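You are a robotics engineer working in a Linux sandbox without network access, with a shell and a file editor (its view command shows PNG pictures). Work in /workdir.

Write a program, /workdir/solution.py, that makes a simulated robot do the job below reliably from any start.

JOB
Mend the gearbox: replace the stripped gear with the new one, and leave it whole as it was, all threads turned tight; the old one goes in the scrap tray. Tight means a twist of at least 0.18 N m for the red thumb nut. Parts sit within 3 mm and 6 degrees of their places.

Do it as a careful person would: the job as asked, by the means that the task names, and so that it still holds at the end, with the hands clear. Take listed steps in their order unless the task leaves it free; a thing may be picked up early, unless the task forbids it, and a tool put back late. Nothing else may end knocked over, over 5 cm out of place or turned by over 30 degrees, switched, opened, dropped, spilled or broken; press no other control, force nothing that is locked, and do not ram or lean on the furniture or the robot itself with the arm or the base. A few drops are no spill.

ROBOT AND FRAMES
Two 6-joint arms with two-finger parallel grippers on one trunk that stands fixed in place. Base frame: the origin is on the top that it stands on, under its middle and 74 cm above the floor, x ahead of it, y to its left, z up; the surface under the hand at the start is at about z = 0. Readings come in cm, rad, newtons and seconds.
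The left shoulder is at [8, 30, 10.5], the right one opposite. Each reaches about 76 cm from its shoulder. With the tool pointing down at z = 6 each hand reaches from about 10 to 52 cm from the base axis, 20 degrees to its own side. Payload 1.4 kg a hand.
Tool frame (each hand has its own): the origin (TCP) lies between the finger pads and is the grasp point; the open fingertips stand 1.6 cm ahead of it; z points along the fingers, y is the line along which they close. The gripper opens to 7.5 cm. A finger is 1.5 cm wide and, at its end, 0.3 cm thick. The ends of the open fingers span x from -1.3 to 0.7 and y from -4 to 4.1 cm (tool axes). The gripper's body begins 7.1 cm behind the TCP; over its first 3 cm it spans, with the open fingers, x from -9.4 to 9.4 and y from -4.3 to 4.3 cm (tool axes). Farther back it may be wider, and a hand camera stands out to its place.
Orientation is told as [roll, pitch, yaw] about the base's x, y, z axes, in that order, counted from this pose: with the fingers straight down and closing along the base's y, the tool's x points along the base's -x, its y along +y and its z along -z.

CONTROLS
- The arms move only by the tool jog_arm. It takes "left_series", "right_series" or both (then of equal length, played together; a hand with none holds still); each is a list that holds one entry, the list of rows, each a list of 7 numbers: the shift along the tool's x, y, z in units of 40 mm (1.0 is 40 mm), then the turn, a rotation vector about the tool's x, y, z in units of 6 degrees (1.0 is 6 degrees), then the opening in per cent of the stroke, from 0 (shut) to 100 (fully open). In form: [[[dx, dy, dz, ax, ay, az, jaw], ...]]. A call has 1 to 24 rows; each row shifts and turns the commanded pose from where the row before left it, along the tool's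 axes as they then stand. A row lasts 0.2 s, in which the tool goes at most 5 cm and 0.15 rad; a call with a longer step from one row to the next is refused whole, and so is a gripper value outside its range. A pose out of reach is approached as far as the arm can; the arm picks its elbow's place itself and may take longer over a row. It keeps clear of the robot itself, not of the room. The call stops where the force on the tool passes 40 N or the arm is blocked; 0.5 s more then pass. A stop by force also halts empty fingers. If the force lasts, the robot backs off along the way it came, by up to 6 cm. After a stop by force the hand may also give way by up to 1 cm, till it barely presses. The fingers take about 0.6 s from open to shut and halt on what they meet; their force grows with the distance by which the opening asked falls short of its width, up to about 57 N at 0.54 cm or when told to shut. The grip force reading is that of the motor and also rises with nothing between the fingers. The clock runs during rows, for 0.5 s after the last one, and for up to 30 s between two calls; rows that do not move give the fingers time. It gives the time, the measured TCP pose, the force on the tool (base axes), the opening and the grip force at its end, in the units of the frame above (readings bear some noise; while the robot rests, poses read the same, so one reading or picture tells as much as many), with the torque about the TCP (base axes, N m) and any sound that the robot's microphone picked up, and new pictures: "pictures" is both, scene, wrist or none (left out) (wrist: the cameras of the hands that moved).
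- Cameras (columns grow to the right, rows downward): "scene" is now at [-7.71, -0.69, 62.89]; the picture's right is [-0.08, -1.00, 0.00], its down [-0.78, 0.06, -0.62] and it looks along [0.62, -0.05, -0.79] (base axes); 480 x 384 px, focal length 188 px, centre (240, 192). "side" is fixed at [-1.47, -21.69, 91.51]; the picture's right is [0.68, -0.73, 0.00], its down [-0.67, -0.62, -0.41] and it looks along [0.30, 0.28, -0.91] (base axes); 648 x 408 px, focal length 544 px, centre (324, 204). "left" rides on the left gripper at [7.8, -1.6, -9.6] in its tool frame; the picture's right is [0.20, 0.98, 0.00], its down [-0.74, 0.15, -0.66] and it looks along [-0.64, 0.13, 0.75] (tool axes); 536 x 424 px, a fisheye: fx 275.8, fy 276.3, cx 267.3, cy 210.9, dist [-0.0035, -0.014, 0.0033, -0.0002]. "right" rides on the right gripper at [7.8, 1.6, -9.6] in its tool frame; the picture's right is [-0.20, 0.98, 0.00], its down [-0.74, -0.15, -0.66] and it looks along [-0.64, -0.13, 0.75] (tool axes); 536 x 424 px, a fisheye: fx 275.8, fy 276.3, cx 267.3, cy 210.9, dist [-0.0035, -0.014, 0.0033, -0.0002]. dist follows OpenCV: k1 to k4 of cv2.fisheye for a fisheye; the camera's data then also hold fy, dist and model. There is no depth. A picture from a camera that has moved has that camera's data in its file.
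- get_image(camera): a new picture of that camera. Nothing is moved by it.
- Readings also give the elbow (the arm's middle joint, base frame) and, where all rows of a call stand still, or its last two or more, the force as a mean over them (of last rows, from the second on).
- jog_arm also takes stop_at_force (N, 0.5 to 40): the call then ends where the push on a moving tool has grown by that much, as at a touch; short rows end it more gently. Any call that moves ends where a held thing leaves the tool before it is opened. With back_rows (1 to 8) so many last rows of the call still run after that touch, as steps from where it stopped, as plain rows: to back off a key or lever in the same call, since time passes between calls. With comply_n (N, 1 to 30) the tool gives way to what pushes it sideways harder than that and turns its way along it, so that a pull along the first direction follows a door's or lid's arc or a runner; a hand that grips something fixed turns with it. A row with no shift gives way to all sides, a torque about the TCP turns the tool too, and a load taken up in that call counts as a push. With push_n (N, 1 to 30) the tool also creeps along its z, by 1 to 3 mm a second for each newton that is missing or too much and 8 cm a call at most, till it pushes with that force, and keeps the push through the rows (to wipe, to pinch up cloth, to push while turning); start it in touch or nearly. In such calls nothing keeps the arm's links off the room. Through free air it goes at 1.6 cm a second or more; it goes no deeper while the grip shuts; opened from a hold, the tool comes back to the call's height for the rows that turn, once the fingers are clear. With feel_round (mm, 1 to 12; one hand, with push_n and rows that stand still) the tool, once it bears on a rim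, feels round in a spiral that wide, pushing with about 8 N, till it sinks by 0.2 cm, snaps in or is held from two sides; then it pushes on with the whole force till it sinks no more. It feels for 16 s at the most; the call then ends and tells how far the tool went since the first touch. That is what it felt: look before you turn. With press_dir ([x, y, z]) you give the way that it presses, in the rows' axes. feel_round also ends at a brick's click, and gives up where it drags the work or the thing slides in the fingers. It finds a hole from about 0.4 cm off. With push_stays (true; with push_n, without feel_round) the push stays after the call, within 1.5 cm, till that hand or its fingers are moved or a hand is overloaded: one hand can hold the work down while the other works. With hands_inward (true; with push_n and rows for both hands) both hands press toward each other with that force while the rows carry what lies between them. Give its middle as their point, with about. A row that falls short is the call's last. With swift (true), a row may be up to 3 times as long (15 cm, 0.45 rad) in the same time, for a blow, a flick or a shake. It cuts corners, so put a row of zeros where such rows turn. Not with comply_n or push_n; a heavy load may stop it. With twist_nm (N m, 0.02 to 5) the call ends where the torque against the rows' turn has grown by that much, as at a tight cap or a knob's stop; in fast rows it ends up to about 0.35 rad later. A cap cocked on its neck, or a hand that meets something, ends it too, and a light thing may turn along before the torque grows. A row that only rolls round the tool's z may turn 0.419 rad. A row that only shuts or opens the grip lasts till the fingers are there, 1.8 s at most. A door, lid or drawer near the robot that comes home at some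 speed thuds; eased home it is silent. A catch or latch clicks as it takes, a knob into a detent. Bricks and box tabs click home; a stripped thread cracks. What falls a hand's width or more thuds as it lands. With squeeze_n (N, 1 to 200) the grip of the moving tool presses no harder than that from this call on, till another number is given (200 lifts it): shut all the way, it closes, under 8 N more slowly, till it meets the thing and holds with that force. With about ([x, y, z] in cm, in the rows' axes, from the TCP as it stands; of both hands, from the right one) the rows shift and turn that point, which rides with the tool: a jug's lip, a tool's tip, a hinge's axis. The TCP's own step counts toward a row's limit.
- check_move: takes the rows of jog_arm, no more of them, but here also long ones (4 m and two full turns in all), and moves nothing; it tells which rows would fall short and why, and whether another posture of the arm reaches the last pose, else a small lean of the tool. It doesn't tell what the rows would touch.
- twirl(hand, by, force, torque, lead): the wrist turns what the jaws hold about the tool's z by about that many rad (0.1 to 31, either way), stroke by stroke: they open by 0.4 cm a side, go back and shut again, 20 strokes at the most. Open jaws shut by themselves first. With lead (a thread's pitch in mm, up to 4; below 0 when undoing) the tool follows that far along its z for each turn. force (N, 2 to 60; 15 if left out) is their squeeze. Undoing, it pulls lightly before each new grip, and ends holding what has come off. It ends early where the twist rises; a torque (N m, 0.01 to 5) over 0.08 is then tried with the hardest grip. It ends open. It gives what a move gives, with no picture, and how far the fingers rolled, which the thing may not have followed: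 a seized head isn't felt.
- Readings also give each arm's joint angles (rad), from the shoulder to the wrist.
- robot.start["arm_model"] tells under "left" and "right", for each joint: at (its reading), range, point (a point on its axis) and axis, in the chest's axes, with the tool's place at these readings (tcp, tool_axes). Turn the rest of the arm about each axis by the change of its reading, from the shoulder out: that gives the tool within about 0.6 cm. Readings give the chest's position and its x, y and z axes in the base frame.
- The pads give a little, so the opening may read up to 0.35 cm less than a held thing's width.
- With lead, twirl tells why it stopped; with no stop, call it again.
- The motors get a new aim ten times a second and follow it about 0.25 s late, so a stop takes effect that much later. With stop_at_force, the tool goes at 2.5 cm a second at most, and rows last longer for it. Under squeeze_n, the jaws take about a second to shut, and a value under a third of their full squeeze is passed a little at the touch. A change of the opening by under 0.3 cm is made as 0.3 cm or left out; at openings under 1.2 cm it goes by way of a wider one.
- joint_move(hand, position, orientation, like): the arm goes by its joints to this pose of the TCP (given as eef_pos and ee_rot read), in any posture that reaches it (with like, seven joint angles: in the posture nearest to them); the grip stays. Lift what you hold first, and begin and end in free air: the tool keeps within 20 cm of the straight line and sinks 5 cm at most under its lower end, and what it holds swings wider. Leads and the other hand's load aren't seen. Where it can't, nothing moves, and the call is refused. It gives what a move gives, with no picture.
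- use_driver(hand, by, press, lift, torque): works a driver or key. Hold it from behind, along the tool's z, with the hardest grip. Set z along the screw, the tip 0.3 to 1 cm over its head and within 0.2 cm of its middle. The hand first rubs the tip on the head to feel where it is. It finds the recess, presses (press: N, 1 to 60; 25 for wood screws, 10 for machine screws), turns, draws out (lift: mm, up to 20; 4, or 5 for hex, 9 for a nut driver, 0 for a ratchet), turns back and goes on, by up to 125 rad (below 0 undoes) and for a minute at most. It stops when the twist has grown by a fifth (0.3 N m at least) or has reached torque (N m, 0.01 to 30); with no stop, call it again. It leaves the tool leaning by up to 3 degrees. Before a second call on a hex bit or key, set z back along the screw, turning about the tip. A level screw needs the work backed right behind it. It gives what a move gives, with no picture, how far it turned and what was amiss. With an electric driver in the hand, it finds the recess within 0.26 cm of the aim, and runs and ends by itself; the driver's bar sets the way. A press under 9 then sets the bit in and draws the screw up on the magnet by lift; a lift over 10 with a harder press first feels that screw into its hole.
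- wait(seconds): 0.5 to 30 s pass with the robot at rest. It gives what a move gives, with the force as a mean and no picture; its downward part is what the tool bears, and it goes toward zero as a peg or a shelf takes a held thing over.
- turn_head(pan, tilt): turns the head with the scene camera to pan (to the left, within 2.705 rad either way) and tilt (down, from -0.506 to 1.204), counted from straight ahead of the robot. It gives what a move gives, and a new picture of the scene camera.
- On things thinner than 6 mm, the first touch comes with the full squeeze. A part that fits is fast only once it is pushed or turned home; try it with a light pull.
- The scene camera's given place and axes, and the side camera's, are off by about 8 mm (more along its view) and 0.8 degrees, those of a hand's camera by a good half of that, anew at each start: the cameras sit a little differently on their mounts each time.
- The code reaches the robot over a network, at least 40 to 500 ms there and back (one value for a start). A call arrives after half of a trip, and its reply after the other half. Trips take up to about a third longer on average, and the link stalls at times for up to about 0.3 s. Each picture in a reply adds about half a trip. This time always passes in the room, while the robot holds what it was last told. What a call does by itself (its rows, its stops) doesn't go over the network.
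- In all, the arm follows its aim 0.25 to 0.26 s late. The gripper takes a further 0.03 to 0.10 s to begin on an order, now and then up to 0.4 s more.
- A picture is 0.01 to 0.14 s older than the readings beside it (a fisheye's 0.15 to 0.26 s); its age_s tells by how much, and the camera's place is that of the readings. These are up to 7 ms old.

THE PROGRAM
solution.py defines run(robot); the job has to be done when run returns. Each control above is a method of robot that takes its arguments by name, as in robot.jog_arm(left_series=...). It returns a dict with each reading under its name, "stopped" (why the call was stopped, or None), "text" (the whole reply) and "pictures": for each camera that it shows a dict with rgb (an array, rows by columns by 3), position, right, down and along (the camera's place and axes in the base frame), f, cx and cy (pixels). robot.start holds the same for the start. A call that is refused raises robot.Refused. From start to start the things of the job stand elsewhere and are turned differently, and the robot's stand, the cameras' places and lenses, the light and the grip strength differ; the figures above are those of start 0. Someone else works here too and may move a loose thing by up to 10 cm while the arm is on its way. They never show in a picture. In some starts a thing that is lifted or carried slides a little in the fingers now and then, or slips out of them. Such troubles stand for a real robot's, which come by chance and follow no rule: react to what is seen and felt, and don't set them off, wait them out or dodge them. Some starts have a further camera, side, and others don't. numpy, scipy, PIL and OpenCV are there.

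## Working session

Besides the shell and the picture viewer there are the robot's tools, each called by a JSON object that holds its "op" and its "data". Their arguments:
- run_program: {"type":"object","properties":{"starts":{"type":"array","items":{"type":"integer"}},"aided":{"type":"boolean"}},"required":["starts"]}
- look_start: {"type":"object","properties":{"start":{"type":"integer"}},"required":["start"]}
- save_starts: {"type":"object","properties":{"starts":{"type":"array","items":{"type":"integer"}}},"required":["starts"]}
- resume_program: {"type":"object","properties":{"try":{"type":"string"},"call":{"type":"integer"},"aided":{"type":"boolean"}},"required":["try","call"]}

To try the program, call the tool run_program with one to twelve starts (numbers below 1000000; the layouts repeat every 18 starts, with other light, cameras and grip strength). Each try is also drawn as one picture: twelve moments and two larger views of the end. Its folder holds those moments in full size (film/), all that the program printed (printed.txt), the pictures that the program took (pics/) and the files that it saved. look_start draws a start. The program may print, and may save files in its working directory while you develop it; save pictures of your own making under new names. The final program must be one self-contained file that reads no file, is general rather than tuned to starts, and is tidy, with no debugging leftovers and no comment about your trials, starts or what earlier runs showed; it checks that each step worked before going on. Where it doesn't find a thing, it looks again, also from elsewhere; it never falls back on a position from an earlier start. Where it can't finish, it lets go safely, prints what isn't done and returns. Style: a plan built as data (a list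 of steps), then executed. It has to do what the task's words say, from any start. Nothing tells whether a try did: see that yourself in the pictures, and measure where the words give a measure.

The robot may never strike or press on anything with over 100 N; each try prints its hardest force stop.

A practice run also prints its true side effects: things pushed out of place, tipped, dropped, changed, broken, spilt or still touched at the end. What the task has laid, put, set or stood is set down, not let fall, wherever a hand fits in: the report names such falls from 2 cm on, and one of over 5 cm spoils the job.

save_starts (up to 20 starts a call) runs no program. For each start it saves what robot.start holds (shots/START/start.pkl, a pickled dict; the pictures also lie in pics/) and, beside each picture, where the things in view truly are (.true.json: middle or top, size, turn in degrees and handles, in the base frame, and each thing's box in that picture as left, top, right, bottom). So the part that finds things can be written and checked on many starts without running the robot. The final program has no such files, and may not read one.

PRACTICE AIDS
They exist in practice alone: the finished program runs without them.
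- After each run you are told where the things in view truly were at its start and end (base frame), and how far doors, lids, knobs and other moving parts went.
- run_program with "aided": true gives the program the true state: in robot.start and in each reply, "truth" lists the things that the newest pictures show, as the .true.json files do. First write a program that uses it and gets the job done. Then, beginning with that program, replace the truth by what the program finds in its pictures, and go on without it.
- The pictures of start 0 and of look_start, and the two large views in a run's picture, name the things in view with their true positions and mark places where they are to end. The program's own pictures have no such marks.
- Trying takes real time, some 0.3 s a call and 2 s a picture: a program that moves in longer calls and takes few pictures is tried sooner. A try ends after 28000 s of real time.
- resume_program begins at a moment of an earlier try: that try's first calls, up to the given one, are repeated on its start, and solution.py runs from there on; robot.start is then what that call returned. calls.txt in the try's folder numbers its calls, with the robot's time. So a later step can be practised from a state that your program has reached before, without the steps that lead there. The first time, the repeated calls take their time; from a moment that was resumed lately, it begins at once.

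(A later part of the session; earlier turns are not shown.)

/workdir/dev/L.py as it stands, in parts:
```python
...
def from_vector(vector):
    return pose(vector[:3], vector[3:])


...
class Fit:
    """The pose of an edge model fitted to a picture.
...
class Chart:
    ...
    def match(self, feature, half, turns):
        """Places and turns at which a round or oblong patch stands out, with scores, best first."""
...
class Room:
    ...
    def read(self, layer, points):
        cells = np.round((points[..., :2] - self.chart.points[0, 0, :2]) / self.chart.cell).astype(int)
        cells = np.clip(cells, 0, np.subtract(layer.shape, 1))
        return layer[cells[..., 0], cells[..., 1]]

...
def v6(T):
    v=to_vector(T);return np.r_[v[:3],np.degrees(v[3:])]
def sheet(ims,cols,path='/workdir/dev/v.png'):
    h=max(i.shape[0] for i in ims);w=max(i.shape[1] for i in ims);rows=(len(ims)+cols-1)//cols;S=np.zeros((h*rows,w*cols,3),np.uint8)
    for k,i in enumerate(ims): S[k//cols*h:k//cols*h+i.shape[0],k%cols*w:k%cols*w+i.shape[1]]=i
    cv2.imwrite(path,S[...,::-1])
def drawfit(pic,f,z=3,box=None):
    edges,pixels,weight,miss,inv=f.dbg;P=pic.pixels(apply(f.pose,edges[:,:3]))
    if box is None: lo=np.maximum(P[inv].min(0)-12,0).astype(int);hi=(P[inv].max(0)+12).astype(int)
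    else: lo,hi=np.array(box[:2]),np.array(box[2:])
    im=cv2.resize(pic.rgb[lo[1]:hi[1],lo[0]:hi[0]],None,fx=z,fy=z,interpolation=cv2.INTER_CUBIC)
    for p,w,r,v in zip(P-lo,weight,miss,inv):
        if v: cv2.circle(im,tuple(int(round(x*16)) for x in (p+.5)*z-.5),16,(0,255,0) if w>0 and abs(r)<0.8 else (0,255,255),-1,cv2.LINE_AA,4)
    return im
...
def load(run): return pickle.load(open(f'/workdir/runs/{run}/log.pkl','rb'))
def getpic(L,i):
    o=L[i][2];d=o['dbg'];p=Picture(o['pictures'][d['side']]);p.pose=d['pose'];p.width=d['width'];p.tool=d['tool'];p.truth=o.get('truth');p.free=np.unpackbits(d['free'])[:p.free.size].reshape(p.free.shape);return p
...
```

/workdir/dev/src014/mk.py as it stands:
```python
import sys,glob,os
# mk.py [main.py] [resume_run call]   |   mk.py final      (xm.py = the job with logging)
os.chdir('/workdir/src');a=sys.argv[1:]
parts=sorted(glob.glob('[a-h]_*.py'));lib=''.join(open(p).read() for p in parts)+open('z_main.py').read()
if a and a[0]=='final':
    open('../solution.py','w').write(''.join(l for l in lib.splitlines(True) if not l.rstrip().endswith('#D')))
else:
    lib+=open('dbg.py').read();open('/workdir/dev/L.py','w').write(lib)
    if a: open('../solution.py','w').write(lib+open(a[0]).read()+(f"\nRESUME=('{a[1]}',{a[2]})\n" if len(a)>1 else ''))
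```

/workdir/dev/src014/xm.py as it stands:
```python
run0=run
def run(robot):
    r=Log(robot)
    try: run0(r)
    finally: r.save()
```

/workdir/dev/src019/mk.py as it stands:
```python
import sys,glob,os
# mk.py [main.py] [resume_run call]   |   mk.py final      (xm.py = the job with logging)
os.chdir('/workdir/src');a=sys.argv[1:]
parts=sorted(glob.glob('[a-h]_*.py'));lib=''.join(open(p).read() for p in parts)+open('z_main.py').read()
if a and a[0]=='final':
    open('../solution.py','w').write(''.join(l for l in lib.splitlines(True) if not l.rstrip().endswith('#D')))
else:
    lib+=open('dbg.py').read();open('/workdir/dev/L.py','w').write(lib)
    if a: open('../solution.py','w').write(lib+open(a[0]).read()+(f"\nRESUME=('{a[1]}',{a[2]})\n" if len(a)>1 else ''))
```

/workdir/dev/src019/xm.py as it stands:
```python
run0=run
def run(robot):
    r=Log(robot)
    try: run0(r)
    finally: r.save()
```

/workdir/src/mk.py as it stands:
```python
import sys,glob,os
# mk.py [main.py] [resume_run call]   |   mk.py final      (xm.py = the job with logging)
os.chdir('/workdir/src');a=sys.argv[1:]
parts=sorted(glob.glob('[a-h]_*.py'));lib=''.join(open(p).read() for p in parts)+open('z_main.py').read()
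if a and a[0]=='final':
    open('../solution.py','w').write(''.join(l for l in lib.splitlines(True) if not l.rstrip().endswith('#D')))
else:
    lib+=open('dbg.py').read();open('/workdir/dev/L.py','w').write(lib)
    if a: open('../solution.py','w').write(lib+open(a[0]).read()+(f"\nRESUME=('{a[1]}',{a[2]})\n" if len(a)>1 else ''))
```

{"op": "run_program", "data": {"starts": [7,10,9,13], "aided": true}}

```text
start 7: the program ran to its end; ended at 855 s after 535 calls; force stops 0; side effects: none; picture: runs/021_start7/film.png
truly, at the start (base frame, cm): gearbox case middle [21.0, -4.6, 3.2], turned -115.0 degrees; small gear middle [23.0, -0.2, 3.9], turned -115.0 degrees; large gear middle [19.5, -7.9, 3.9], turned -115.0 degrees; new gear middle [23.1, -25.5, 1.6], turned -79.0 degrees; gearbox cover middle [21.0, -4.6, 6.4], turned -115.0 degrees; red thumb nut middle [24.6, 3.0, 6.4], turned -115.0 degrees; red thumb nut middle [17.5, -12.2, 6.4], turned -115.0 degrees; stripped gear middle [21.6, -3.6, 3.9], turned -107.0 degrees; scrap tray top [27.4, 19.6, 0.4], turned -101.0 degrees; blue spares tray middle [27.3, -31.3, 0.5], turned -87.0 degrees; scrap tray middle [27.4, 19.6, 1.6], turned -101.0 degrees; green plug middle [26.0, 43.2, 0.7], turned 180.0 degrees; blue plug middle [20.7, 43.4, 0.7], turned -180.0 degrees; gearbox leaflet middle [55.2, 5.3, 13.3], turned -90.0 degrees; yellow plug middle [15.5, 43.2, 0.7], turned 180.0 degrees; shirt basket middle [34.0, -63.2, 4.0], turned 180.0 degrees
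truly, at the end (base frame, cm): gearbox case middle [21.0, -4.6, 3.2], turned -115.0 degrees; small gear middle [23.0, -0.2, 3.9], turned -115.0 degrees; large gear middle [19.4, -7.9, 3.9], turned -115.0 degrees; new gear middle [23.1, -25.5, 1.6], turned -79.0 degrees; gearbox cover middle [20.9, -4.6, 6.4], turned -115.0 degrees; red thumb nut middle [14.0, 13.5, 0.7], turned 113.0 degrees; red thumb nut middle [31.6, -28.7, 1.1], turned 172.0 degrees; stripped gear middle [21.6, -3.6, 3.9], turned -107.0 degrees; scrap tray top [27.4, 19.6, 0.4], turned -101.0 degrees; blue spares tray middle [27.3, -31.3, 0.5], turned -87.0 degrees; scrap tray middle [27.4, 19.6, 1.6], turned -101.0 degrees; green plug middle [26.0, 43.2, 0.7], turned 180.0 degrees; blue plug middle [20.7, 43.4, 0.7], turned -180.0 degrees; yellow plug middle [15.5, 43.2, 0.7], turned 180.0 degrees; shirt basket middle [34.0, -63.2, 4.0], turned 180.0 degrees; teal club t-shirt middle [33.1, -64.2, 3.9], its own corners (two of the hem, then the upper outer ends) [[41.2, -64.7, 0.6], [33.6, -66.5, 0.5], [31.5, -54.4, 0.5], [39.2, -71.5, 0.7]], the middle of its top edge [23.9, -58.9, 0.6], 17% lying open

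start 10: the program ran to its end; ended at 953 s after 540 calls; force stops 0; side effects: none; picture: runs/021_start10/film.png
truly, at the start (base frame, cm): gearbox case middle [28.5, -3.9, 3.2], turned -108.0 degrees; small gear middle [30.0, 0.6, 3.9], turned -108.0 degrees; large gear middle [27.4, -7.4, 3.9], turned -108.0 degrees; new gear middle [24.5, -29.7, 1.6], turned -78.0 degrees; gearbox cover middle [28.5, -3.9, 6.4], turned -108.0 degrees; red thumb nut middle [31.2, 4.1, 6.4], turned -108.0 degrees; red thumb nut middle [25.9, -11.9, 6.4], turned -108.0 degrees; stripped gear middle [29.0, -2.9, 3.9], turned -100.0 degrees; scrap tray top [23.6, 21.1, 0.4], turned -72.0 degrees; blue spares tray middle [28.9, -35.4, 0.5], turned -86.0 degrees; scrap tray middle [23.6, 21.1, 1.6], turned -72.0 degrees; green plug middle [26.0, 43.2, 0.7], turned 180.0 degrees; blue plug middle [20.7, 43.4, 0.7], turned -180.0 degrees; gearbox leaflet middle [52.1, 4.7, 13.3], turned -95.0 degrees; shirt basket middle [34.0, -63.2, 4.0], turned 180.0 degrees; teal club t-shirt middle [33.1, -64.2, 3.9], its own corners (two of the hem, then the upper outer ends) [[41.2, -64.7, 0.6], [33.6, -66.5, 0.5], [31.5, -54.4, 0.5], [39.2, -71.5, 0.7]], the middle of its top edge [23.9, -58.9, 0.6], 17% lying open
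truly, at the end (base frame, cm): gearbox case middle [28.5, -3.9, 3.2], turned -108.0 degrees; small gear middle [30.0, 0.6, 3.9], turned -108.0 degrees; large gear middle [27.4, -7.4, 3.9], turned -108.0 degrees; new gear middle [24.5, -29.7, 1.6], turned -78.0 degrees; gearbox cover middle [28.5, -4.0, 6.4], turned -108.0 degrees; red thumb nut middle [36.8, 13.5, 0.7], turned -105.0 degrees; red thumb nut middle [32.6, -28.2, 1.1], turned -157.0 degrees; stripped gear middle [29.0, -2.9, 3.9], turned -100.0 degrees; scrap tray top [23.6, 21.1, 0.4], turned -72.0 degrees; blue spares tray middle [28.9, -35.4, 0.5], turned -86.0 degrees; scrap tray middle [23.6, 21.1, 1.6], turned -72.0 degrees; green plug middle [26.0, 43.2, 0.7], turned 180.0 degrees; blue plug middle [20.7, 43.4, 0.7], turned -180.0 degrees; shirt basket middle [34.0, -63.2, 4.0], turned 180.0 degrees; teal club t-shirt middle [33.1, -64.2, 3.9], its own corners (two of the hem, then the upper outer ends) [[41.2, -64.7, 0.6], [33.6, -66.5, 0.5], [31.5, -54.4, 0.5], [39.2, -71.5, 0.7]], the middle of its top edge [23.9, -58.9, 0.6], 17% lying open; gearbox leaflet middle [52.1, 4.7, 13.3], turned -95.0 degrees

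start 9: the program ran to its end; ended at 995 s after 536 calls; force stops 0; side effects: none; picture: runs/021_start9/film.png
truly, at the start (base frame, cm): gearbox case middle [19.2, -4.1, 3.2], turned -111.0 degrees; small gear middle [20.9, 0.4, 3.9], turned -111.0 degrees; large gear middle [17.9, -7.6, 3.9], turned -111.0 degrees; new gear middle [25.8, -27.3, 1.6], turned -81.0 degrees; gearbox cover middle [19.2, -4.1, 6.4], turned -111.0 degrees; red thumb nut middle [22.2, 3.8, 6.4], turned -111.0 degrees; red thumb nut middle [16.2, -11.9, 6.4], turned -111.0 degrees; stripped gear middle [19.7, -3.0, 3.9], turned -103.0 degrees; scrap tray top [29.2, 16.9, 0.4], turned -90.0 degrees; blue spares tray middle [29.9, -33.2, 0.5], turned -89.0 degrees; scrap tray middle [29.2, 16.9, 1.6], turned -90.0 degrees; green plug middle [26.0, 43.2, 0.7], turned 180.0 degrees; blue plug middle [20.7, 43.4, 0.7], turned -180.0 degrees; yellow plug middle [15.5, 43.2, 0.7], turned 180.0 degrees; gearbox leaflet middle [57.2, 0.3, 13.3], turned -93.0 degrees; shirt basket middle [34.0, -63.2, 4.0], turned 180.0 degrees
truly, at the end (base frame, cm): gearbox case middle [14.2, -1.9, 3.2], turned -80.0 degrees; small gear middle [13.4, 2.8, 3.9], turned -82.0 degrees; large gear middle [14.9, -5.5, 3.9], turned -79.0 degrees; new gear middle [25.8, -27.3, 1.6], turned -81.0 degrees; gearbox cover middle [31.6, -6.6, 1.2], turned -100.0 degrees; red thumb nut middle [16.8, 14.9, 0.7], turned 137.0 degrees; red thumb nut middle [35.1, -27.3, 1.1], turned -176.0 degrees; stripped gear middle [14.2, -0.7, 3.9], turned -72.0 degrees; scrap tray top [29.2, 16.9, 0.4], turned -90.0 degrees; blue spares tray middle [29.9, -33.2, 0.5], turned -89.0 degrees; green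 plug middle [26.0, 43.2, 0.7], turned 180.0 degrees; scrap tray middle [29.2, 16.9, 1.6], turned -90.0 degrees; blue plug middle [20.7, 43.4, 0.7], turned -180.0 degrees; yellow plug middle [15.5, 43.2, 0.7], turned 180.0 degrees; shirt basket middle [34.0, -63.2, 4.0], turned 180.0 degrees; teal club t-shirt middle [33.1, -64.2, 3.9], its own corners (two of the hem, then the upper outer ends) [[41.2, -64.7, 0.6], [33.6, -66.5, 0.5], [31.5, -54.4, 0.5], [39.2, -71.5, 0.7]], the middle of its top edge [23.9, -58.9, 0.6], 17% lying open
Stopped the left hand cannot get to [17.1 14.6  1.9]

start 13: the program ran to its end; ended at 912 s after 560 calls; force stops 0; side effects: none; picture: runs/021_start13/film.png
truly, at the start (base frame, cm): gearbox case middle [34.2, -7.0, 3.2], turned -98.0 degrees; small gear middle [35.0, -2.3, 3.9], turned -98.0 degrees; large gear middle [33.7, -10.7, 3.9], turned -98.0 degrees; new gear middle [25.8, -28.1, 1.6], turned -83.0 degrees; gearbox cover middle [34.2, -7.0, 6.4], turned -98.0 degrees; red thumb nut middle [35.5, 1.3, 6.4], turned -98.0 degrees; red thumb nut middle [33.0, -15.4, 6.4], turned -98.0 degrees; stripped gear middle [34.6, -5.9, 3.9], turned -90.0 degrees; scrap tray top [31.1, 18.7, 0.4], turned -59.0 degrees; blue spares tray middle [29.7, -34.2, 0.5], turned -91.0 degrees; scrap tray middle [31.1, 18.7, 1.6], turned -59.0 degrees; green plug middle [26.0, 43.2, 0.7], turned 180.0 degrees; blue plug middle [20.7, 43.4, 0.7], turned -180.0 degrees; gearbox leaflet middle [56.4, -8.5, 13.3], turned -92.0 degrees; yellow plug middle [15.5, 43.2, 0.7], turned 180.0 degrees; shirt basket middle [34.0, -63.2, 4.0], turned 180.0 degrees
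truly, at the end (base frame, cm): gearbox case middle [34.2, -7.1, 3.2], turned -99.0 degrees; small gear middle [34.9, -2.3, 3.9], turned -99.0 degrees; large gear middle [33.7, -10.7, 3.9], turned -99.0 degrees; new gear middle [25.8, -28.1, 1.6], turned -83.0 degrees; gearbox cover middle [34.2, -7.1, 6.4], turned -99.0 degrees; red thumb nut middle [20.6, 11.3, 0.7], turned 148.0 degrees; red thumb nut middle [34.9, -27.5, 1.1], turned 163.0 degrees; stripped gear middle [34.5, -5.9, 3.9], turned -91.0 degrees; scrap tray top [31.1, 18.7, 0.4], turned -59.0 degrees; blue spares tray middle [29.7, -34.2, 0.5], turned -91.0 degrees; scrap tray middle [31.1, 18.7, 1.6], turned -59.0 degrees; green plug middle [26.0, 43.2, 0.7], turned 180.0 degrees; blue plug middle [20.7, 43.4, 0.7], turned -180.0 degrees; yellow plug middle [15.5, 43.2, 0.7], turned 180.0 degrees; shirt basket middle [34.0, -63.2, 4.0], turned 180.0 degrees; teal club t-shirt middle [33.1, -64.2, 3.9], its own corners (two of the hem, then the upper outer ends) [[41.2, -64.7, 0.6], [33.6, -66.5, 0.5], [31.5, -54.4, 0.5], [39.2, -71.5, 0.7]], the middle of its top edge [23.9, -58.9, 0.6], 17% lying open
```

```bash
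cd /workdir && for s in 7 10 13; do echo "--- $s"; grep "DROP\|TROUB\|STOP" runs/021_start$s/notes.txt | sed 's/gearbox c//g' | grep -v "dropped by" | cut -c1-150; done; echo; grep -v "settle" runs/021_start9/notes.txt | sed 's/gearbox c//g' | grep -n "DROP\|TROUB\|STOP\|END\|==" | grep -v "dropped by"| cut -c1-170
```

```text
--- 7
[254] DROP [35.12 -5.15 6.24] [[ [21.00 -4.60 6.40] -115.00 0]] [[ [21.00 -4.60 3.20] -115.00 0]]
[296] DROP [34.99 -5.20 3.97] [[ [36.60 -5.60 1.20] -105.00 0]] [[ [21.00 -4.60 3.20] -115.00 0]]
[348] DROP [19.58 -3.99 7.71] [[ [20.90 -4.70 6.40] -115.00 0]] [[ [21.00 -4.60 3.20] -115.00 0]]
[390] DROP [24.99 -3.44 8.59] [[ [36.50 -5.70 1.20] -104.00 0]] [[ [21.00 -4.60 3.20] -115.00 0]]
[449] DROP [21.30 -3.73 8.33] [[ [20.90 -4.70 6.40] -115.00 0]] [[ [21.00 -4.60 3.20] -115.00 0]]
[494] DROP [35.04 -5.06 1.42] [[ [36.60 -5.50 1.20] -104.00 0]] [[ [21.00 -4.60 3.20] -115.00 0]]
--- 10
[259] DROP [19.71 -1.69 8.37] [[ [28.50 -3.90 6.40] -108.00 0]] [[ [28.50 -3.90 3.20] -108.00 0]]
[297] DROP [18.90 -1.40 8.36] [[ [14.70 -0.60 1.20] -106.00 0]] [[ [28.50 -3.90 3.20] -108.00 0]]
[357] DROP [13.98 -0.95 5.10] [[ [28.50 -4.00 6.40] -108.00 0]] [[ [28.50 -3.90 3.20] -108.00 0]]
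[394] DROP [14.09 -1.16 2.23] [[ [14.50 -0.60 1.20] -106.00 0]] [[ [28.50 -3.90 3.20] -108.00 0]]
[445] DROP [28.09 -4.36 8.17] [[ [28.60 -4.00 6.40] -108.00 0]] [[ [28.50 -3.90 3.20] -108.00 0]]
[456] TROUBLE the right hand cannot get to [36.8 13.9  1.7]
[506] DROP [14.13 -0.80 7.96] [[ [14.50 -0.50 1.20] -106.00 0]] [[ [28.50 -3.90 3.20] -108.00 0]]
--- 13
[265] DROP [27.62 -5.04 8.38] [[ [34.20 -7.00 6.40] -99.00 0]] [[ [34.20 -7.10 3.20] -99.00 0]]
[312] DROP [19.02 -5.89 4.10] [[ [18.80 -6.60 1.20] -105.00 0]] [[ [34.20 -7.10 3.20] -99.00 0]]
[372] DROP [19.58 -5.78 8.60] [[ [34.20 -7.10 6.40] -99.00 0]] [[ [34.20 -7.10 3.20] -99.00 0]]
[411] DROP [19.09 -6.01 2.78] [[ [18.90 -6.80 1.20] -105.00 0]] [[ [34.20 -7.10 3.20] -99.00 0]]
[462] DROP [18.80 -5.91 8.35] [[ [34.20 -7.10 6.40] -99.00 0]] [[ [34.20 -7.10 3.20] -99.00 0]]
[500] DROP [19.17 -6.00 3.54] [[ [18.80 -6.70 1.20] -105.00 0]] [[ [34.20 -7.10 3.20] -99.00 0]]
[515] STOP right stopped in row 9 (right hand): the held thing left the tool; the comma
[515] TROUBLE the right hand was stopped in row 9 (right hand): the held thing left the tool; the commanded pose is now the measured one

1:[0] == look over the table
5:[1] == draw the hands back
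6:[3] == calibrate the left hand
15:[23] TROUBLE the views of the gearbox do not agree
16:[23] == calibrate the left hand
21:[43] == calibrate the right hand
24:[64] == undo the right nut
39:[153] == undo the left nut
56:[251] == lift the cover off
60:[268] DROP [35.17 -6.93 7.72] [[ [19.10 -4.10 6.40] -111.00 0]] [[ [19.10 -4.10 3.20] -111.00 0]]
62:[270] == lift the cover off
72:[291] END None [[ [34.60 -7.00 2.90] -105.00 0]] [[ [19.10 -4.10 3.20] -111.00 0]]
73:[291] == fit the cover
90:[307] DROP [34.84 -7.14 3.95] [[ [34.70 -7.00 1.20] -105.00 0]] [[ [19.10 -4.10 3.20] -111.00 0]]
92:[307] == fit the cover
108:[349] END None [[ [19.10 -4.20 6.40] -111.00 0]] [[ [19.10 -4.10 3.20] -111.00 0]]
109:[349] == lift the cover off
111:[364] DROP [19.57 -4.16 7.69] [[ [19.10 -4.20 6.40] -111.00 0]] [[ [19.10 -4.10 3.20] -111.00 0]]
113:[364] == lift the cover off
127:[385] END None [[ [34.70 -7.00 3.10] -105.00 1]] [[ [19.10 -4.10 3.20] -111.00 0]]
128:[385] == fit the cover
137:[403] DROP [34.38 -6.56 8.46] [[ [34.70 -7.20 1.20] -105.00 0]] [[ [19.10 -4.10 3.20] -111.00 0]]
139:[403] == fit the cover
157:[435] TROUBLE the gearbox is not where it was
158:[435] == fit the cover
184:[473] TROUBLE the gearbox is not where it was
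185:[473] == fit the cover
193:[488] TROUBLE the gearbox is not where it was
194:[488] == fit the cover
202:[503] TROUBLE the gearbox is not where it was
203:[503] == fit the cover
213:[524] TROUBLE the fingers do not get down beside the cover
214:[524] == fit the cover
224:[532] TROUBLE the cover is not where it was
225:[532] == fit the cover
226:[535] TROUBLE the left hand cannot get to [17.1 14.6  1.9]
227:[535] END the left hand cannot get to [17.1 14.6  1.9] [[ [31.60 -6.60 1.20] -100.00 0]] [[ [14.20 -1.90 3.20] -80.00 0]]
```

```bash
cd /workdir && grep -v "settle" runs/021_start9/notes.txt | sed 's/gearbox c//g' | sed -n '137,227p' | cut -c1-175; echo; awk -F'[][]' '$2>=445 && $2<=460' runs/021_start10/notes.txt | grep -v settle | cut -c1-170; sed -n 6,16p runs/021_start9/notes.txt | cut -c1-170
```

```text
[403] DROP [34.38 -6.56 8.46] [[ [34.70 -7.20 1.20] -105.00 0]] [[ [19.10 -4.10 3.20] -111.00 0]]
[403] TROUBLE dropped by the harness
[403] == fit the cover
[407] choose right [34.26 -6.61 2.45] 75.15 0.39 -0.59
[410] fit cover 88 1.00 [34.42 -6.72 0.06 -0.35 -0.57 -105.13] e[0.32 -0.02 0.06] y-0
[410] fit cover 88 1.00 [34.42 -6.72 0.07 -0.36 -0.57 -105.12] e[0.32 -0.02 0.07] y-0
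[413] fit cover 72 0.68 [34.43 -6.64 -0.00 -0.36 -0.54 -105.48] e[0.33 0.06 -0.00] y-0
[413] fit cover 71 0.66 [34.43 -6.64 -0.01 -0.26 -0.55 -105.48] e[0.33 0.06 -0.01] y-0
[413] fit cover 71 0.66 [34.42 -6.67 0.02 -0.93 -1.34 -105.57] e[0.32 0.03 0.02] y-1
[413] fit cover 39 0.37 [25.48 10.26 0.46 3.19 -19.13 -73.56] e[-8.62 16.96 0.46] y32
[413] fit cover 77 0.82 [34.83 -6.56 0.53 29.17 3.46 -101.98] e[0.73 0.14 0.53] y-1
[413] fit cover 35 0.30 [33.94 -6.70 1.19 -10.84 42.61 -93.04] e[-0.16 -0.00 1.19] y14
[413] fit cover 78 0.82 [34.61 -6.45 0.43 24.84 11.27 -101.24] e[0.51 0.25 0.43] y1
[413] fit cover 70 0.68 [34.47 -7.29 0.86 -15.01 -26.07 -105.43] e[0.37 -0.59 0.86] y-0
[413] fit cover 35 0.34 [26.00 10.89 0.96 32.90 -17.40 -74.78] e[-8.10 17.59 0.96] y25
[413] fit cover 45 0.45 [25.04 9.45 1.61 -15.95 21.29 -66.00] e[-9.06 16.15 1.61] y40
[413] fit cover 23 0.21 [24.35 10.02 0.17 12.46 37.22 -79.14] e[-9.75 16.72 0.17] y27
[413] fit cover 37 0.32 [25.75 9.28 0.79 -14.17 -42.08 -67.74] e[-8.35 15.98 0.79] y38
[421] choose right [19.65 -3.90 7.87] 68.91 0.11 -0.13
[435] fit gearbox 49 0.13 [19.10 -4.37 0.49 0.99 -1.70 -111.58] e[0.80 -0.77 0.49] y-6
[435] TROUBLE the gearbox is not where it was
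[435] == fit the cover
[435] places cover 4560 [0.66]
[436] choose right [34.04 -7.85 2.64] 75.00 0.29 -0.61
[439] watch cover [34/0.15 156/0.93 156/0.93] [-0.44 0.03 -0.34 0.19 -5.59 -0.95] e[0.21 -0.09 1.13] y0 tilt6
[440] set down cover -0.08 [0.80 2.00 4.30]
[445] choose right [33.45 -7.64 2.37] 76.17 0.42 -0.61
[448] fit cover 88 1.00 [33.65 -7.87 -0.06 -0.09 -0.98 -103.14] e[0.25 0.03 -0.06] y1
[448] fit cover 88 1.00 [33.65 -7.87 -0.06 -0.09 -0.98 -103.15] e[0.25 0.03 -0.06] y1
[451] fit cover 68 0.60 [33.69 -7.84 -0.07 -0.40 -0.22 -103.53] e[0.29 0.06 -0.07] y0
[451] fit cover 71 0.66 [33.69 -7.84 -0.06 -0.32 -0.24 -103.53] e[0.29 0.06 -0.06] y0
[451] fit cover 71 0.66 [33.68 -7.87 -0.04 -0.99 -0.85 -103.61] e[0.28 0.03 -0.04] y0
[451] fit cover 43 0.46 [26.73 8.89 0.75 0.18 -1.86 179.83] e[-6.67 16.79 0.75] y-76
[451] fit cover 77 0.80 [34.12 -7.74 0.42 29.17 3.55 -100.15] e[0.72 0.16 0.42] y-1
[451] fit cover 30 0.24 [33.02 -8.31 1.88 -18.84 39.02 -94.46] e[-0.38 -0.41 1.88] y9
[451] fit cover 77 0.80 [33.87 -7.63 0.37 24.82 12.02 -99.28] e[0.47 0.27 0.37] y2
[451] fit cover 72 0.66 [33.78 -8.06 0.13 -1.24 -7.75 -103.99] e[0.38 -0.16 0.13] y0
[451] fit cover 41 0.44 [26.77 8.03 0.89 -0.73 -35.83 -174.08] e[-6.63 15.93 0.89] y-73
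[451] fit cover 49 0.48 [26.72 9.38 0.80 -1.14 35.35 -175.81] e[-6.68 17.28 0.80] y-75
[451] fit cover 21 0.16 [27.21 9.61 0.61 30.61 18.29 -168.74] e[-6.19 17.51 0.61] y-66
[451] fit cover 44 0.46 [26.74 8.68 0.91 -2.22 6.20 -177.74] e[-6.66 16.58 0.91] y-74
[459] choose right [18.42 -3.36 8.00] 74.96 0.12 -0.19
[473] fit gearbox 51 0.17 [18.90 -2.97 -0.37 0.13 -1.33 -106.99] e[1.60 0.13 -0.37] y-8
[473] fit gearbox 37 0.14 [18.38 -3.44 -0.06 -1.06 -0.80 -109.82] e[1.08 -0.34 -0.06] y-11
[473] fit gearbox 19 0.08 [5.08 6.48 -0.70 -7.96 -1.54 -120.29] e[-12.22 9.58 -0.70] y-22
[473] fit gearbox 44 0.16 [5.76 1.59 0.09 4.32 2.33 -92.06] e[-11.54 4.69 0.09] y7
[473] fit gearbox 42 0.04 [9.36 1.78 -0.06 6.47 -2.11 -175.63] e[-7.94 4.88 -0.06] y-77
[473] TROUBLE the gearbox is not where it was
[473] == fit the cover
[474] choose right [17.29 -2.88 8.07] 81.82 0.15 -0.25
[488] fit gearbox 44 0.16 [17.50 -2.83 -0.01 -0.46 0.02 -99.60] e[1.40 -0.33 -0.01] y-9
[488] fit gearbox 31 0.12 [17.40 -2.87 -0.10 -0.27 -0.96 -104.26] e[1.30 -0.37 -0.10] y-13
[488] fit gearbox 24 0.09 [1.37 -0.17 -0.03 5.79 -1.49 -32.91] e[-14.73 2.33 -0.03] y58
[488] fit gearbox 49 0.08 [2.79 4.66 0.47 7.00 -8.49 -86.01] e[-13.31 7.16 0.47] y5
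[488] fit gearbox 34 0.12 [5.18 6.00 0.74 8.02 2.65 -80.11] e[-10.92 8.50 0.74] y11
[488] fit gearbox 32 0.10 [7.33 2.49 -0.06 0.40 22.53 -164.93] e[-8.77 4.99 -0.06] y-75
[488] TROUBLE the gearbox is not where it was
[488] == fit the cover
[489] choose right [16.13 -2.35 8.09] 89.46 0.17 -0.33
[503] fit gearbox 33 0.09 [15.87 -2.15 0.19 -0.74 -1.07 -90.61] e[1.67 -0.25 0.19] y-11
[503] fit gearbox 42 0.16 [15.66 -1.38 -0.25 -0.95 0.83 -93.56] e[1.46 0.52 -0.25] y-14
[503] fit gearbox 34 0.10 [0.48 0.29 0.59 6.16 -10.71 -35.61] e[-13.72 2.19 0.59] y45
[503] fit gearbox 34 0.06 [27.36 7.04 0.95 -4.85 -5.55 -97.44] e[13.16 8.94 0.95] y-18
[503] fit gearbox 14 0.14 [26.43 9.25 -0.39 8.20 -17.18 -156.40] e[12.23 11.15 -0.39] y-78
[503] fit gearbox 26 0.08 [17.82 -1.70 -0.44 0.55 -8.52 -110.33] e[3.62 0.20 -0.44] y-30
[503] TROUBLE the gearbox is not where it was
[503] == fit the cover
[503] places cover 4560 [0.79]
[504] choose right [34.04 -7.87 2.70] 75.00 0.29 -0.61
[507] watch cover [37/0.00 159/0.95 159/0.95] [-0.41 0.03 -0.25 0.40 -4.93 -0.46] e[0.24 -0.02 1.23] y-0 tilt7
[508] set down cover -0.01 [0.20 3.90 6.60]
[513] choose right [31.11 -6.61 2.16] 80.93 0.52 -0.62
[516] fit cover 12 0.00 [31.38 -6.48 -0.01 0.02 -0.07 -97.14] e[-0.22 0.02 -0.01] y3
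[516] fit cover 88 1.00 [31.90 -6.53 -0.05 -0.19 -1.08 -99.29] e[0.30 -0.03 -0.05] y1
[519] fit cover 71 0.97 [31.85 -6.50 -0.01 -1.18 -0.40 -99.46] e[0.25 -0.00 -0.01] y1
[519] fit cover 71 0.97 [31.85 -6.50 -0.01 -1.18 -0.41 -99.46] e[0.25 -0.00 -0.01] y1
[524] TROUBLE the fingers do not get down beside the cover
[524] == fit the cover
[526] choose right [31.84 -6.52 2.50] 80.35 0.52 -0.63
[529] fit cover 88 1.00 [32.05 -6.72 0.06 -0.02 -0.74 -99.30] e[0.45 -0.12 0.06] y1
[529] fit cover 88 1.00 [32.05 -6.73 0.06 -0.01 -0.78 -99.30] e[0.45 -0.13 0.06] y1
[532] fit cover 76 0.76 [31.95 -6.48 -0.05 -0.10 -0.42 -99.71] e[0.35 0.12 -0.05] y0
[532] fit cover 73 0.70 [31.95 -6.48 -0.06 0.01 -0.50 -99.70] e[0.35 0.12 -0.06] y0
[532] fit cover 72 0.68 [31.94 -6.50 -0.03 -0.50 -0.87 -99.75] e[0.34 0.10 -0.03] y0
[532] fit cover 73 0.82 [17.48 13.61 -0.30 -17.99 -16.00 -46.45] e[-14.12 20.21 -0.30] y51
[532] fit cover 54 0.21 [25.45 11.07 0.02 13.58 -16.19 -78.81] e[-6.15 17.67 0.02] y21
[532] fit cover 17 0.89 [33.12 10.41 0.84 -0.61 2.60 -68.17] e[1.52 17.01 0.84] y32
[532] TROUBLE the cover is not where it was
[532] == fit the cover
[535] TROUBLE the left hand cannot get to [17.1 14.6  1.9]
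[535] END the left hand cannot get to [17.1 14.6  1.9] [[ [31.60 -6.60 1.20] -100.00 0]] [[ [14.20 -1.90 3.20] -80.00 0]]

[445] DROP [28.09 -4.36 8.17] [[gearbox c [28.60 -4.00 6.40] -108.00 0]] [[gearbox c [28.50 -3.90 3.20] -108.00 0]]
[445] TROUBLE dropped by the harness
[445] == lift the cover off
[449] choose right [28.11 -4.35 2.45] 72.69 0.40 -0.40
[452] fit cover 37 0.36 [28.84 -3.41 0.49 0.64 -0.97 -107.75] e[0.34 0.49 -4.71] y0
[452] fit cover 23 0.20 [28.65 -5.20 0.03 0.59 -1.19 -96.70] e[0.15 -1.30 -5.17] y11
[452] fit cover 47 0.36 [27.87 -5.28 6.19 -17.46 -9.42 -104.13] e[-0.63 -1.38 0.99] y3
[452] fit cover 70 0.71 [28.25 -4.29 4.35 -2.70 -0.74 -107.03] e[-0.25 -0.39 -0.85] y1
[452] fit cover 58 0.39 [28.68 -3.34 1.46 -9.13 9.20 -106.60] e[0.18 0.56 -3.74] y1
[452] fit cover 33 0.26 [35.35 10.64 0.33 19.77 -23.28 -128.60] e[6.85 14.54 -4.87] y-24
[452] fit cover 45 0.48 [31.00 2.11 7.33 -22.62 -25.55 -113.41] e[2.50 6.01 2.13] y-6
[452] fit cover 37 0.45 [28.25 -5.25 7.69 39.29 -34.45 -105.29] e[-0.25 -1.35 2.49] y-9
[452] fit cover 48 0.50 [27.87 -4.62 5.87 -7.54 16.48 -105.89] e[-0.63 -0.72 0.67] y2
[452] fit cover 73 0.72 [28.15 -4.39 5.85 22.09 11.99 -105.49] e[-0.35 -0.49 0.65] y1
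[452] fit cover 50 0.40 [27.73 -5.54 6.63 -21.85 -12.34 -104.28] e[-0.77 -1.64 1.43] y2
[452] fit cover 46 0.44 [28.83 -4.17 4.45 29.06 -8.13 -104.62] e[0.33 -0.27 -0.75] y-2
[452] fit cover 46 0.42 [28.02 -4.05 4.15 -19.02 26.84 -104.32] e[-0.48 -0.15 -1.05] y1
[452] fit cover 66 0.66 [28.52 -3.60 3.52 18.04 17.71 -101.55] e[0.02 0.30 -1.68] y5
[452] fit cover 79 0.84 [28.08 -4.66 5.33 -2.64 -5.13 -107.79] e[-0.42 -0.76 0.13] y0
[452] fit cover 63 0.58 [29.53 -3.48 1.98 31.83 -11.37 -106.34] e[1.03 0.42 -3.22] y-5
[452] fit cover 43 0.37 [28.09 -3.75 2.87 -31.36 30.97 -105.89] e[-0.41 0.15 -2.33] y-5
[452] fit cover 59 0.50 [28.92 -2.59 0.48 9.98 29.81 -99.52] e[0.42 1.31 -4.72] y9
[452] fit cover 39 0.34 [28.30 -4.07 2.65 -27.39 1.92 -109.88] e[-0.20 -0.17 -2.55] y-6
[453] choose right [27.76 -5.22 8.17] 72.76 0.41 -0.44
[456] fit cover 54 0.54 [28.38 -4.14 5.71 21.76 9.81 -106.15] e[-0.12 -0.24 0.51] y-0
[456] fit cover 39 0.30 [28.03 -5.01 6.88 21.09 10.97 -103.16] e[-0.47 -1.11 1.68] y3
[456] fit cover 36 0.34 [27.86 -5.73 7.27 11.86 -6.13 -107.06] e[-0.64 -1.83 2.07] y0
[456] fit cover 40 0.30 [29.42 -2.90 3.27 5.53 0.76 -96.25] e[0.92 1.00 -1.93] y12
[456] fit cover 32 0.20 [30.46 -1.37 0.85 -0.97 -0.48 -94.00] e[1.96 2.53 -4.35] y14
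[456] fit cover 80 0.79 [36.46 12.75 -0.44 -26.30 -26.59 -127.44] e[7.96 16.65 -5.64] y-20
[456] fit cover 24 0.25 [30.00 2.21 5.20 -4.07 -2.30 -153.80] e[1.50 6.11 -0.00] y-46
[456] TROUBLE the right hand cannot get to [36.8 13.9  1.7]
[456] == lift the cover off
[459] choose left [36.84 13.88 1.70] -128.09 7.94 -1.96
[3] == calibrate the left hand
[4] choose left [19.60 -4.00 12.00] -150.00 0.22 -1.31
[7] fit gearbox 54 0.11 [19.38 -4.10 0.05 -4.02 0.82 -110.55] e[0.18 -0.00 0.05] y0
[7] fit gearbox 194 0.64 [18.24 -3.60 0.21 -3.40 2.28 -110.81] e[-0.96 0.50 0.21] y0
[11] fit gearbox 52 0.10 [18.81 -3.69 0.04 1.63 -5.32 -109.11] e[-0.39 0.41 0.04] y2
[11] fit gearbox 121 0.42 [19.33 -3.76 0.79 -4.25 -1.96 -113.05] e[0.13 0.34 0.79] y-2
[19] fit gearbox 192 0.66 [18.83 -4.04 0.31 -2.21 1.42 -110.70] e[-0.37 0.06 0.31] y0
[19] fit gearbox 192 0.66 [18.83 -4.04 0.31 -2.21 1.41 -110.71] e[-0.37 0.06 0.31] y0
[23] left offset [1.10 0.40 0.20 -0.80 2.80 4.50] [1.00 0.22 0.05] 9.02
[23] TROUBLE the views of the gearbox do not agree
[23] == calibrate the left hand
```

View /workdir/runs/021_start9/film.png

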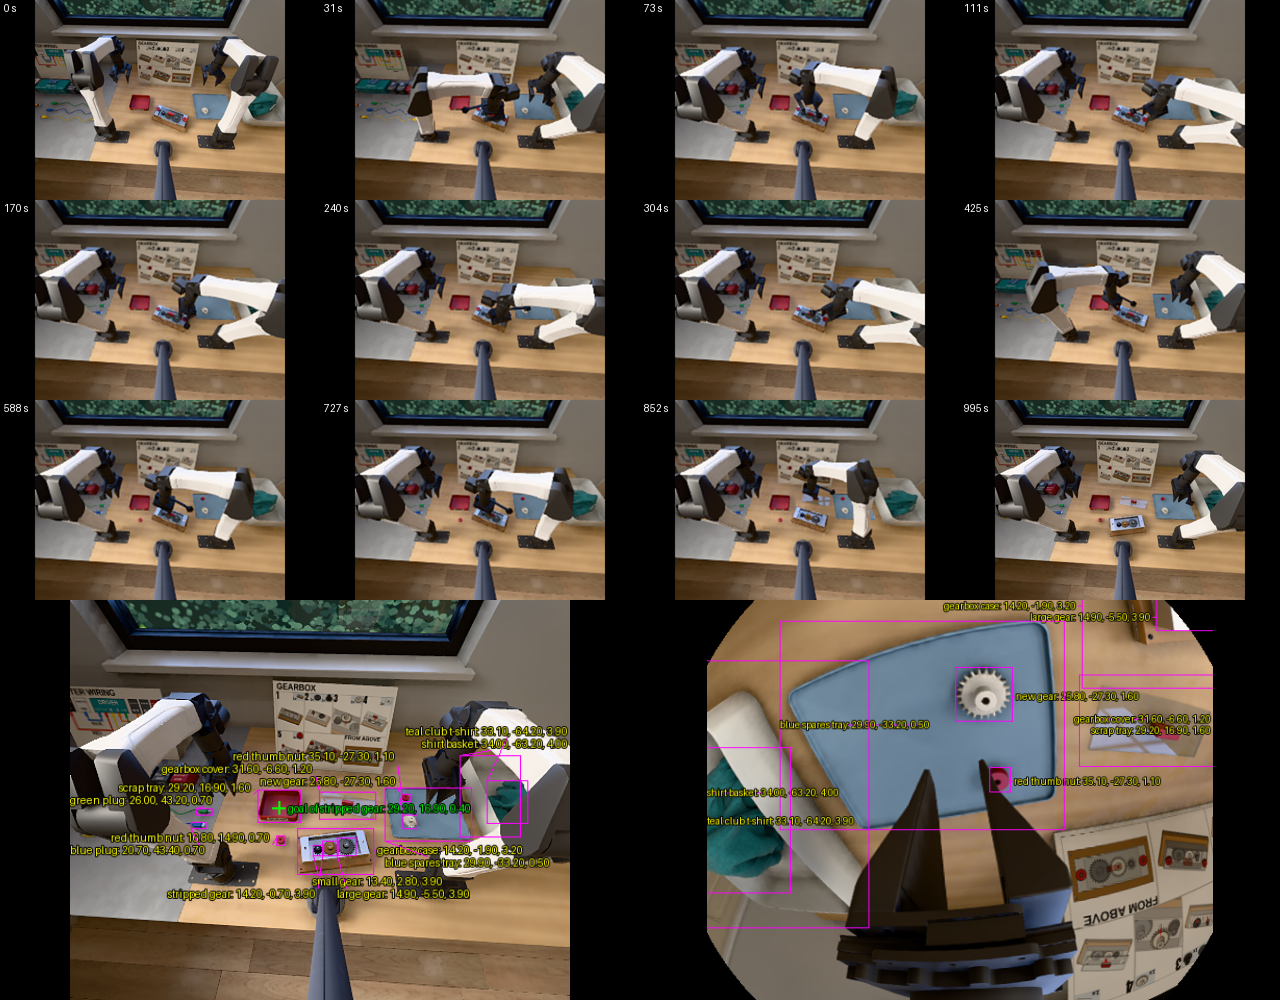

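```bash
cd /workdir && python3 src/mk.py && cd dev && cat > t23.py <<'E'
from L import *
ims=[]
for run,i,guesses in (('021_start9',413,[[34.43,-6.64,0,-0.36,-0.54,-105.48],[34.83,-6.56,0.53,29.17,3.46,-101.98]]),('021_start10',452,[[28.25,-4.29,4.35,-2.70,-0.74,-107.03],[28.08,-4.66,5.33,-2.64,-5.13,-107.79]]),('020_start9',438,[])):
    p=getpic(load(run),i)
    for g in guesses:
        G=from_vector(np.r_[g[:3],np.radians(g[3:])])
        f=Fit(p,G,cover_model,[.3,.3,.3,.1,.1,.05],(11,7,4,3,2,2));print(run,f.count,round(f.share,2),v6(f.pose).round(1))
        ims.append(drawfit(p,f,2,(60,0,476,300)))
sheet(ims,2)
E
python3 t23.py
```

```text
021_start9 195 0.83 [  34.4   -6.7    0.    -0.5   -0.4 -105.5]
021_start9 86 0.32 [  34.8   -6.6    0.5   29.3    3.6 -101.9]
021_start10 138 0.43 [  28.4   -4.3    4.4    2.3   -2.2 -107.3]
021_start10 137 0.41 [  28.4   -4.3    4.5    2.4   -2.1 -107.3]
```

View /workdir/dev/v.png

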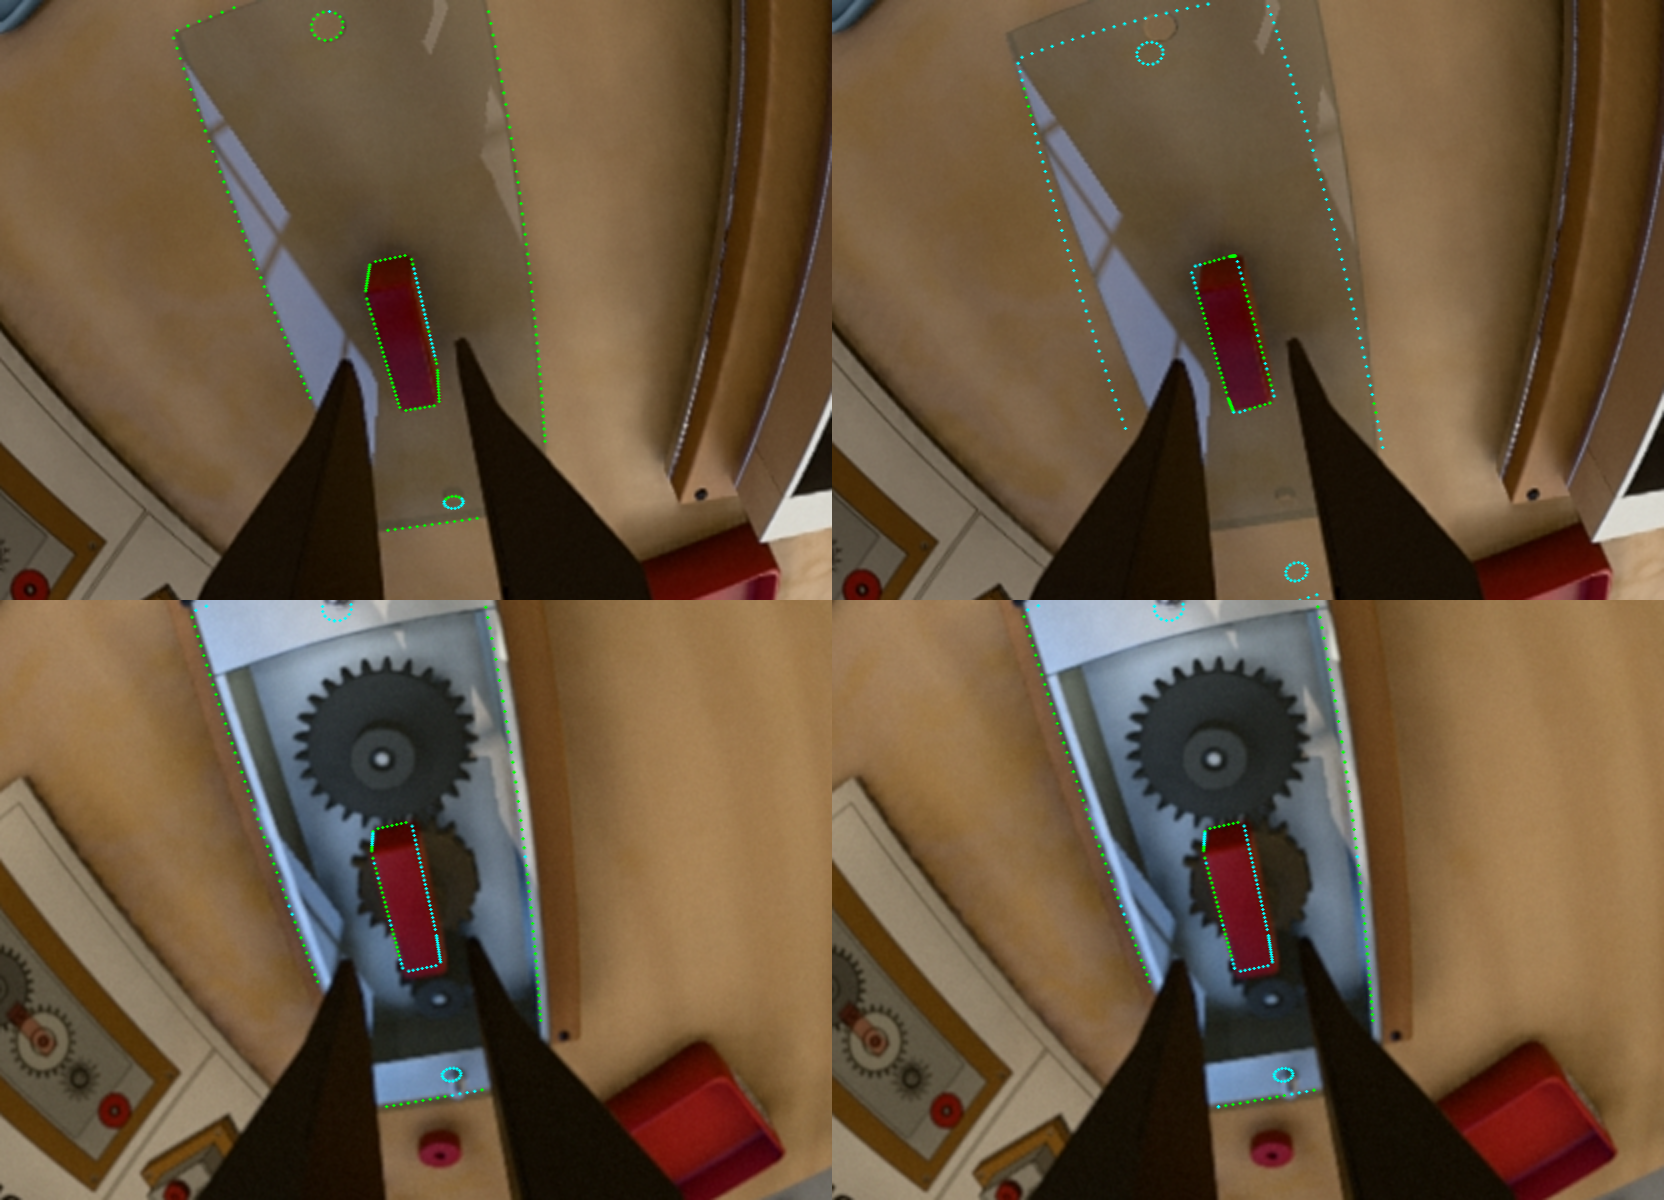

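```bash
cd /workdir && cd dev && cat > mkset.py <<'E'
# collect hand pictures in which a loose part was sought -> set.pkl
from L import *
import glob
out=[]
for d in sorted(glob.glob('/workdir/runs/01[89]_start*')+glob.glob('/workdir/runs/02*_start*')):
    run=d.split('/')[-1]
    try: N=open(d+'/notes.txt').read().split('\n');S=pickle.load(open(d+'/states.pkl','rb'))
    except Exception as e: continue
    Lg=load(run);seen=set()
    if not Lg[0][2].get('truth'): continue
    for l in N:
        m=re.match(r'\[(\d+)\] (fit|watch) (cover|new gear|stripped gear|left nut|right nut) ',l)
        if m and (m.group(1),m.group(2),m.group(3)) not in seen:
            seen.add((m.group(1),m.group(2),m.group(3)));i=int(m.group(1));o=Lg[i][2]
            if 'dbg' not in o: continue
            k=max(j for j in S if j<=i);st=pickle.loads(S[k])
            out.append(dict(run=run,i=i,what=m.group(2),name=m.group(3),state=k,step=st['step'],line=l,o={key:o[key] for key in('dbg','pictures','truth')}))
pickle.dump(out,open('set.pkl','wb'))
import collections;print(collections.Counter((x['what'],x['name']) for x in out))
E
python3 mkset.py; ls -la set.pkl; nproc; grep -h "watch" ../runs/01[89]_start*/notes.txt ../runs/02*_start*/notes.txt | python3 -c "
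import sys,re,collections
c=collections.defaultdict(list)
for l in sys.stdin:
    m=re.search(r'watch ([a-z ]+) \[([^\]]*)\]',l);f=[tuple(map(float,x.split('/'))) for x in m.group(2).split()]
    b=max(enumerate(f),key=lambda t:t[1][0]*(1.15 if t[0]==0 else 1))[1];c[m.group(1).split()[-1]].append(b)
import numpy as np
for k,v in c.items(): v=np.array(v);print(k,len(v),np.percentile(v[:,0],[0,5,50]),np.percentile(v[:,1],[0,2,5,10,25,50]),(v[:,1]<=.6).sum())
"
```

```text
Counter({('fit', 'cover'): 155, ('fit', 'right nut'): 100, ('fit', 'left nut'): 87, ('fit', 'new gear'): 79, ('watch', 'cover'): 74, ('watch', 'right nut'): 62, ('watch', 'left nut'): 59, ('watch', 'new gear'): 36, ('fit', 'stripped gear'): 26, ('watch', 'stripped gear'): 16})
-rw-r--r-- 1 agent agent 495191545 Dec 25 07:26 set.pkl
2
nut 121 [41. 43. 56.] [0.42 0.53 0.53 0.58 0.68 0.91] 21
cover 74 [116.   119.65 136.  ] [0.7    0.75   0.7665 0.783  0.82   0.86  ] 0
gear 52 [49.   53.65 63.  ] [0.48   0.5802 0.601  0.671  0.725  0.765 ] 3
```

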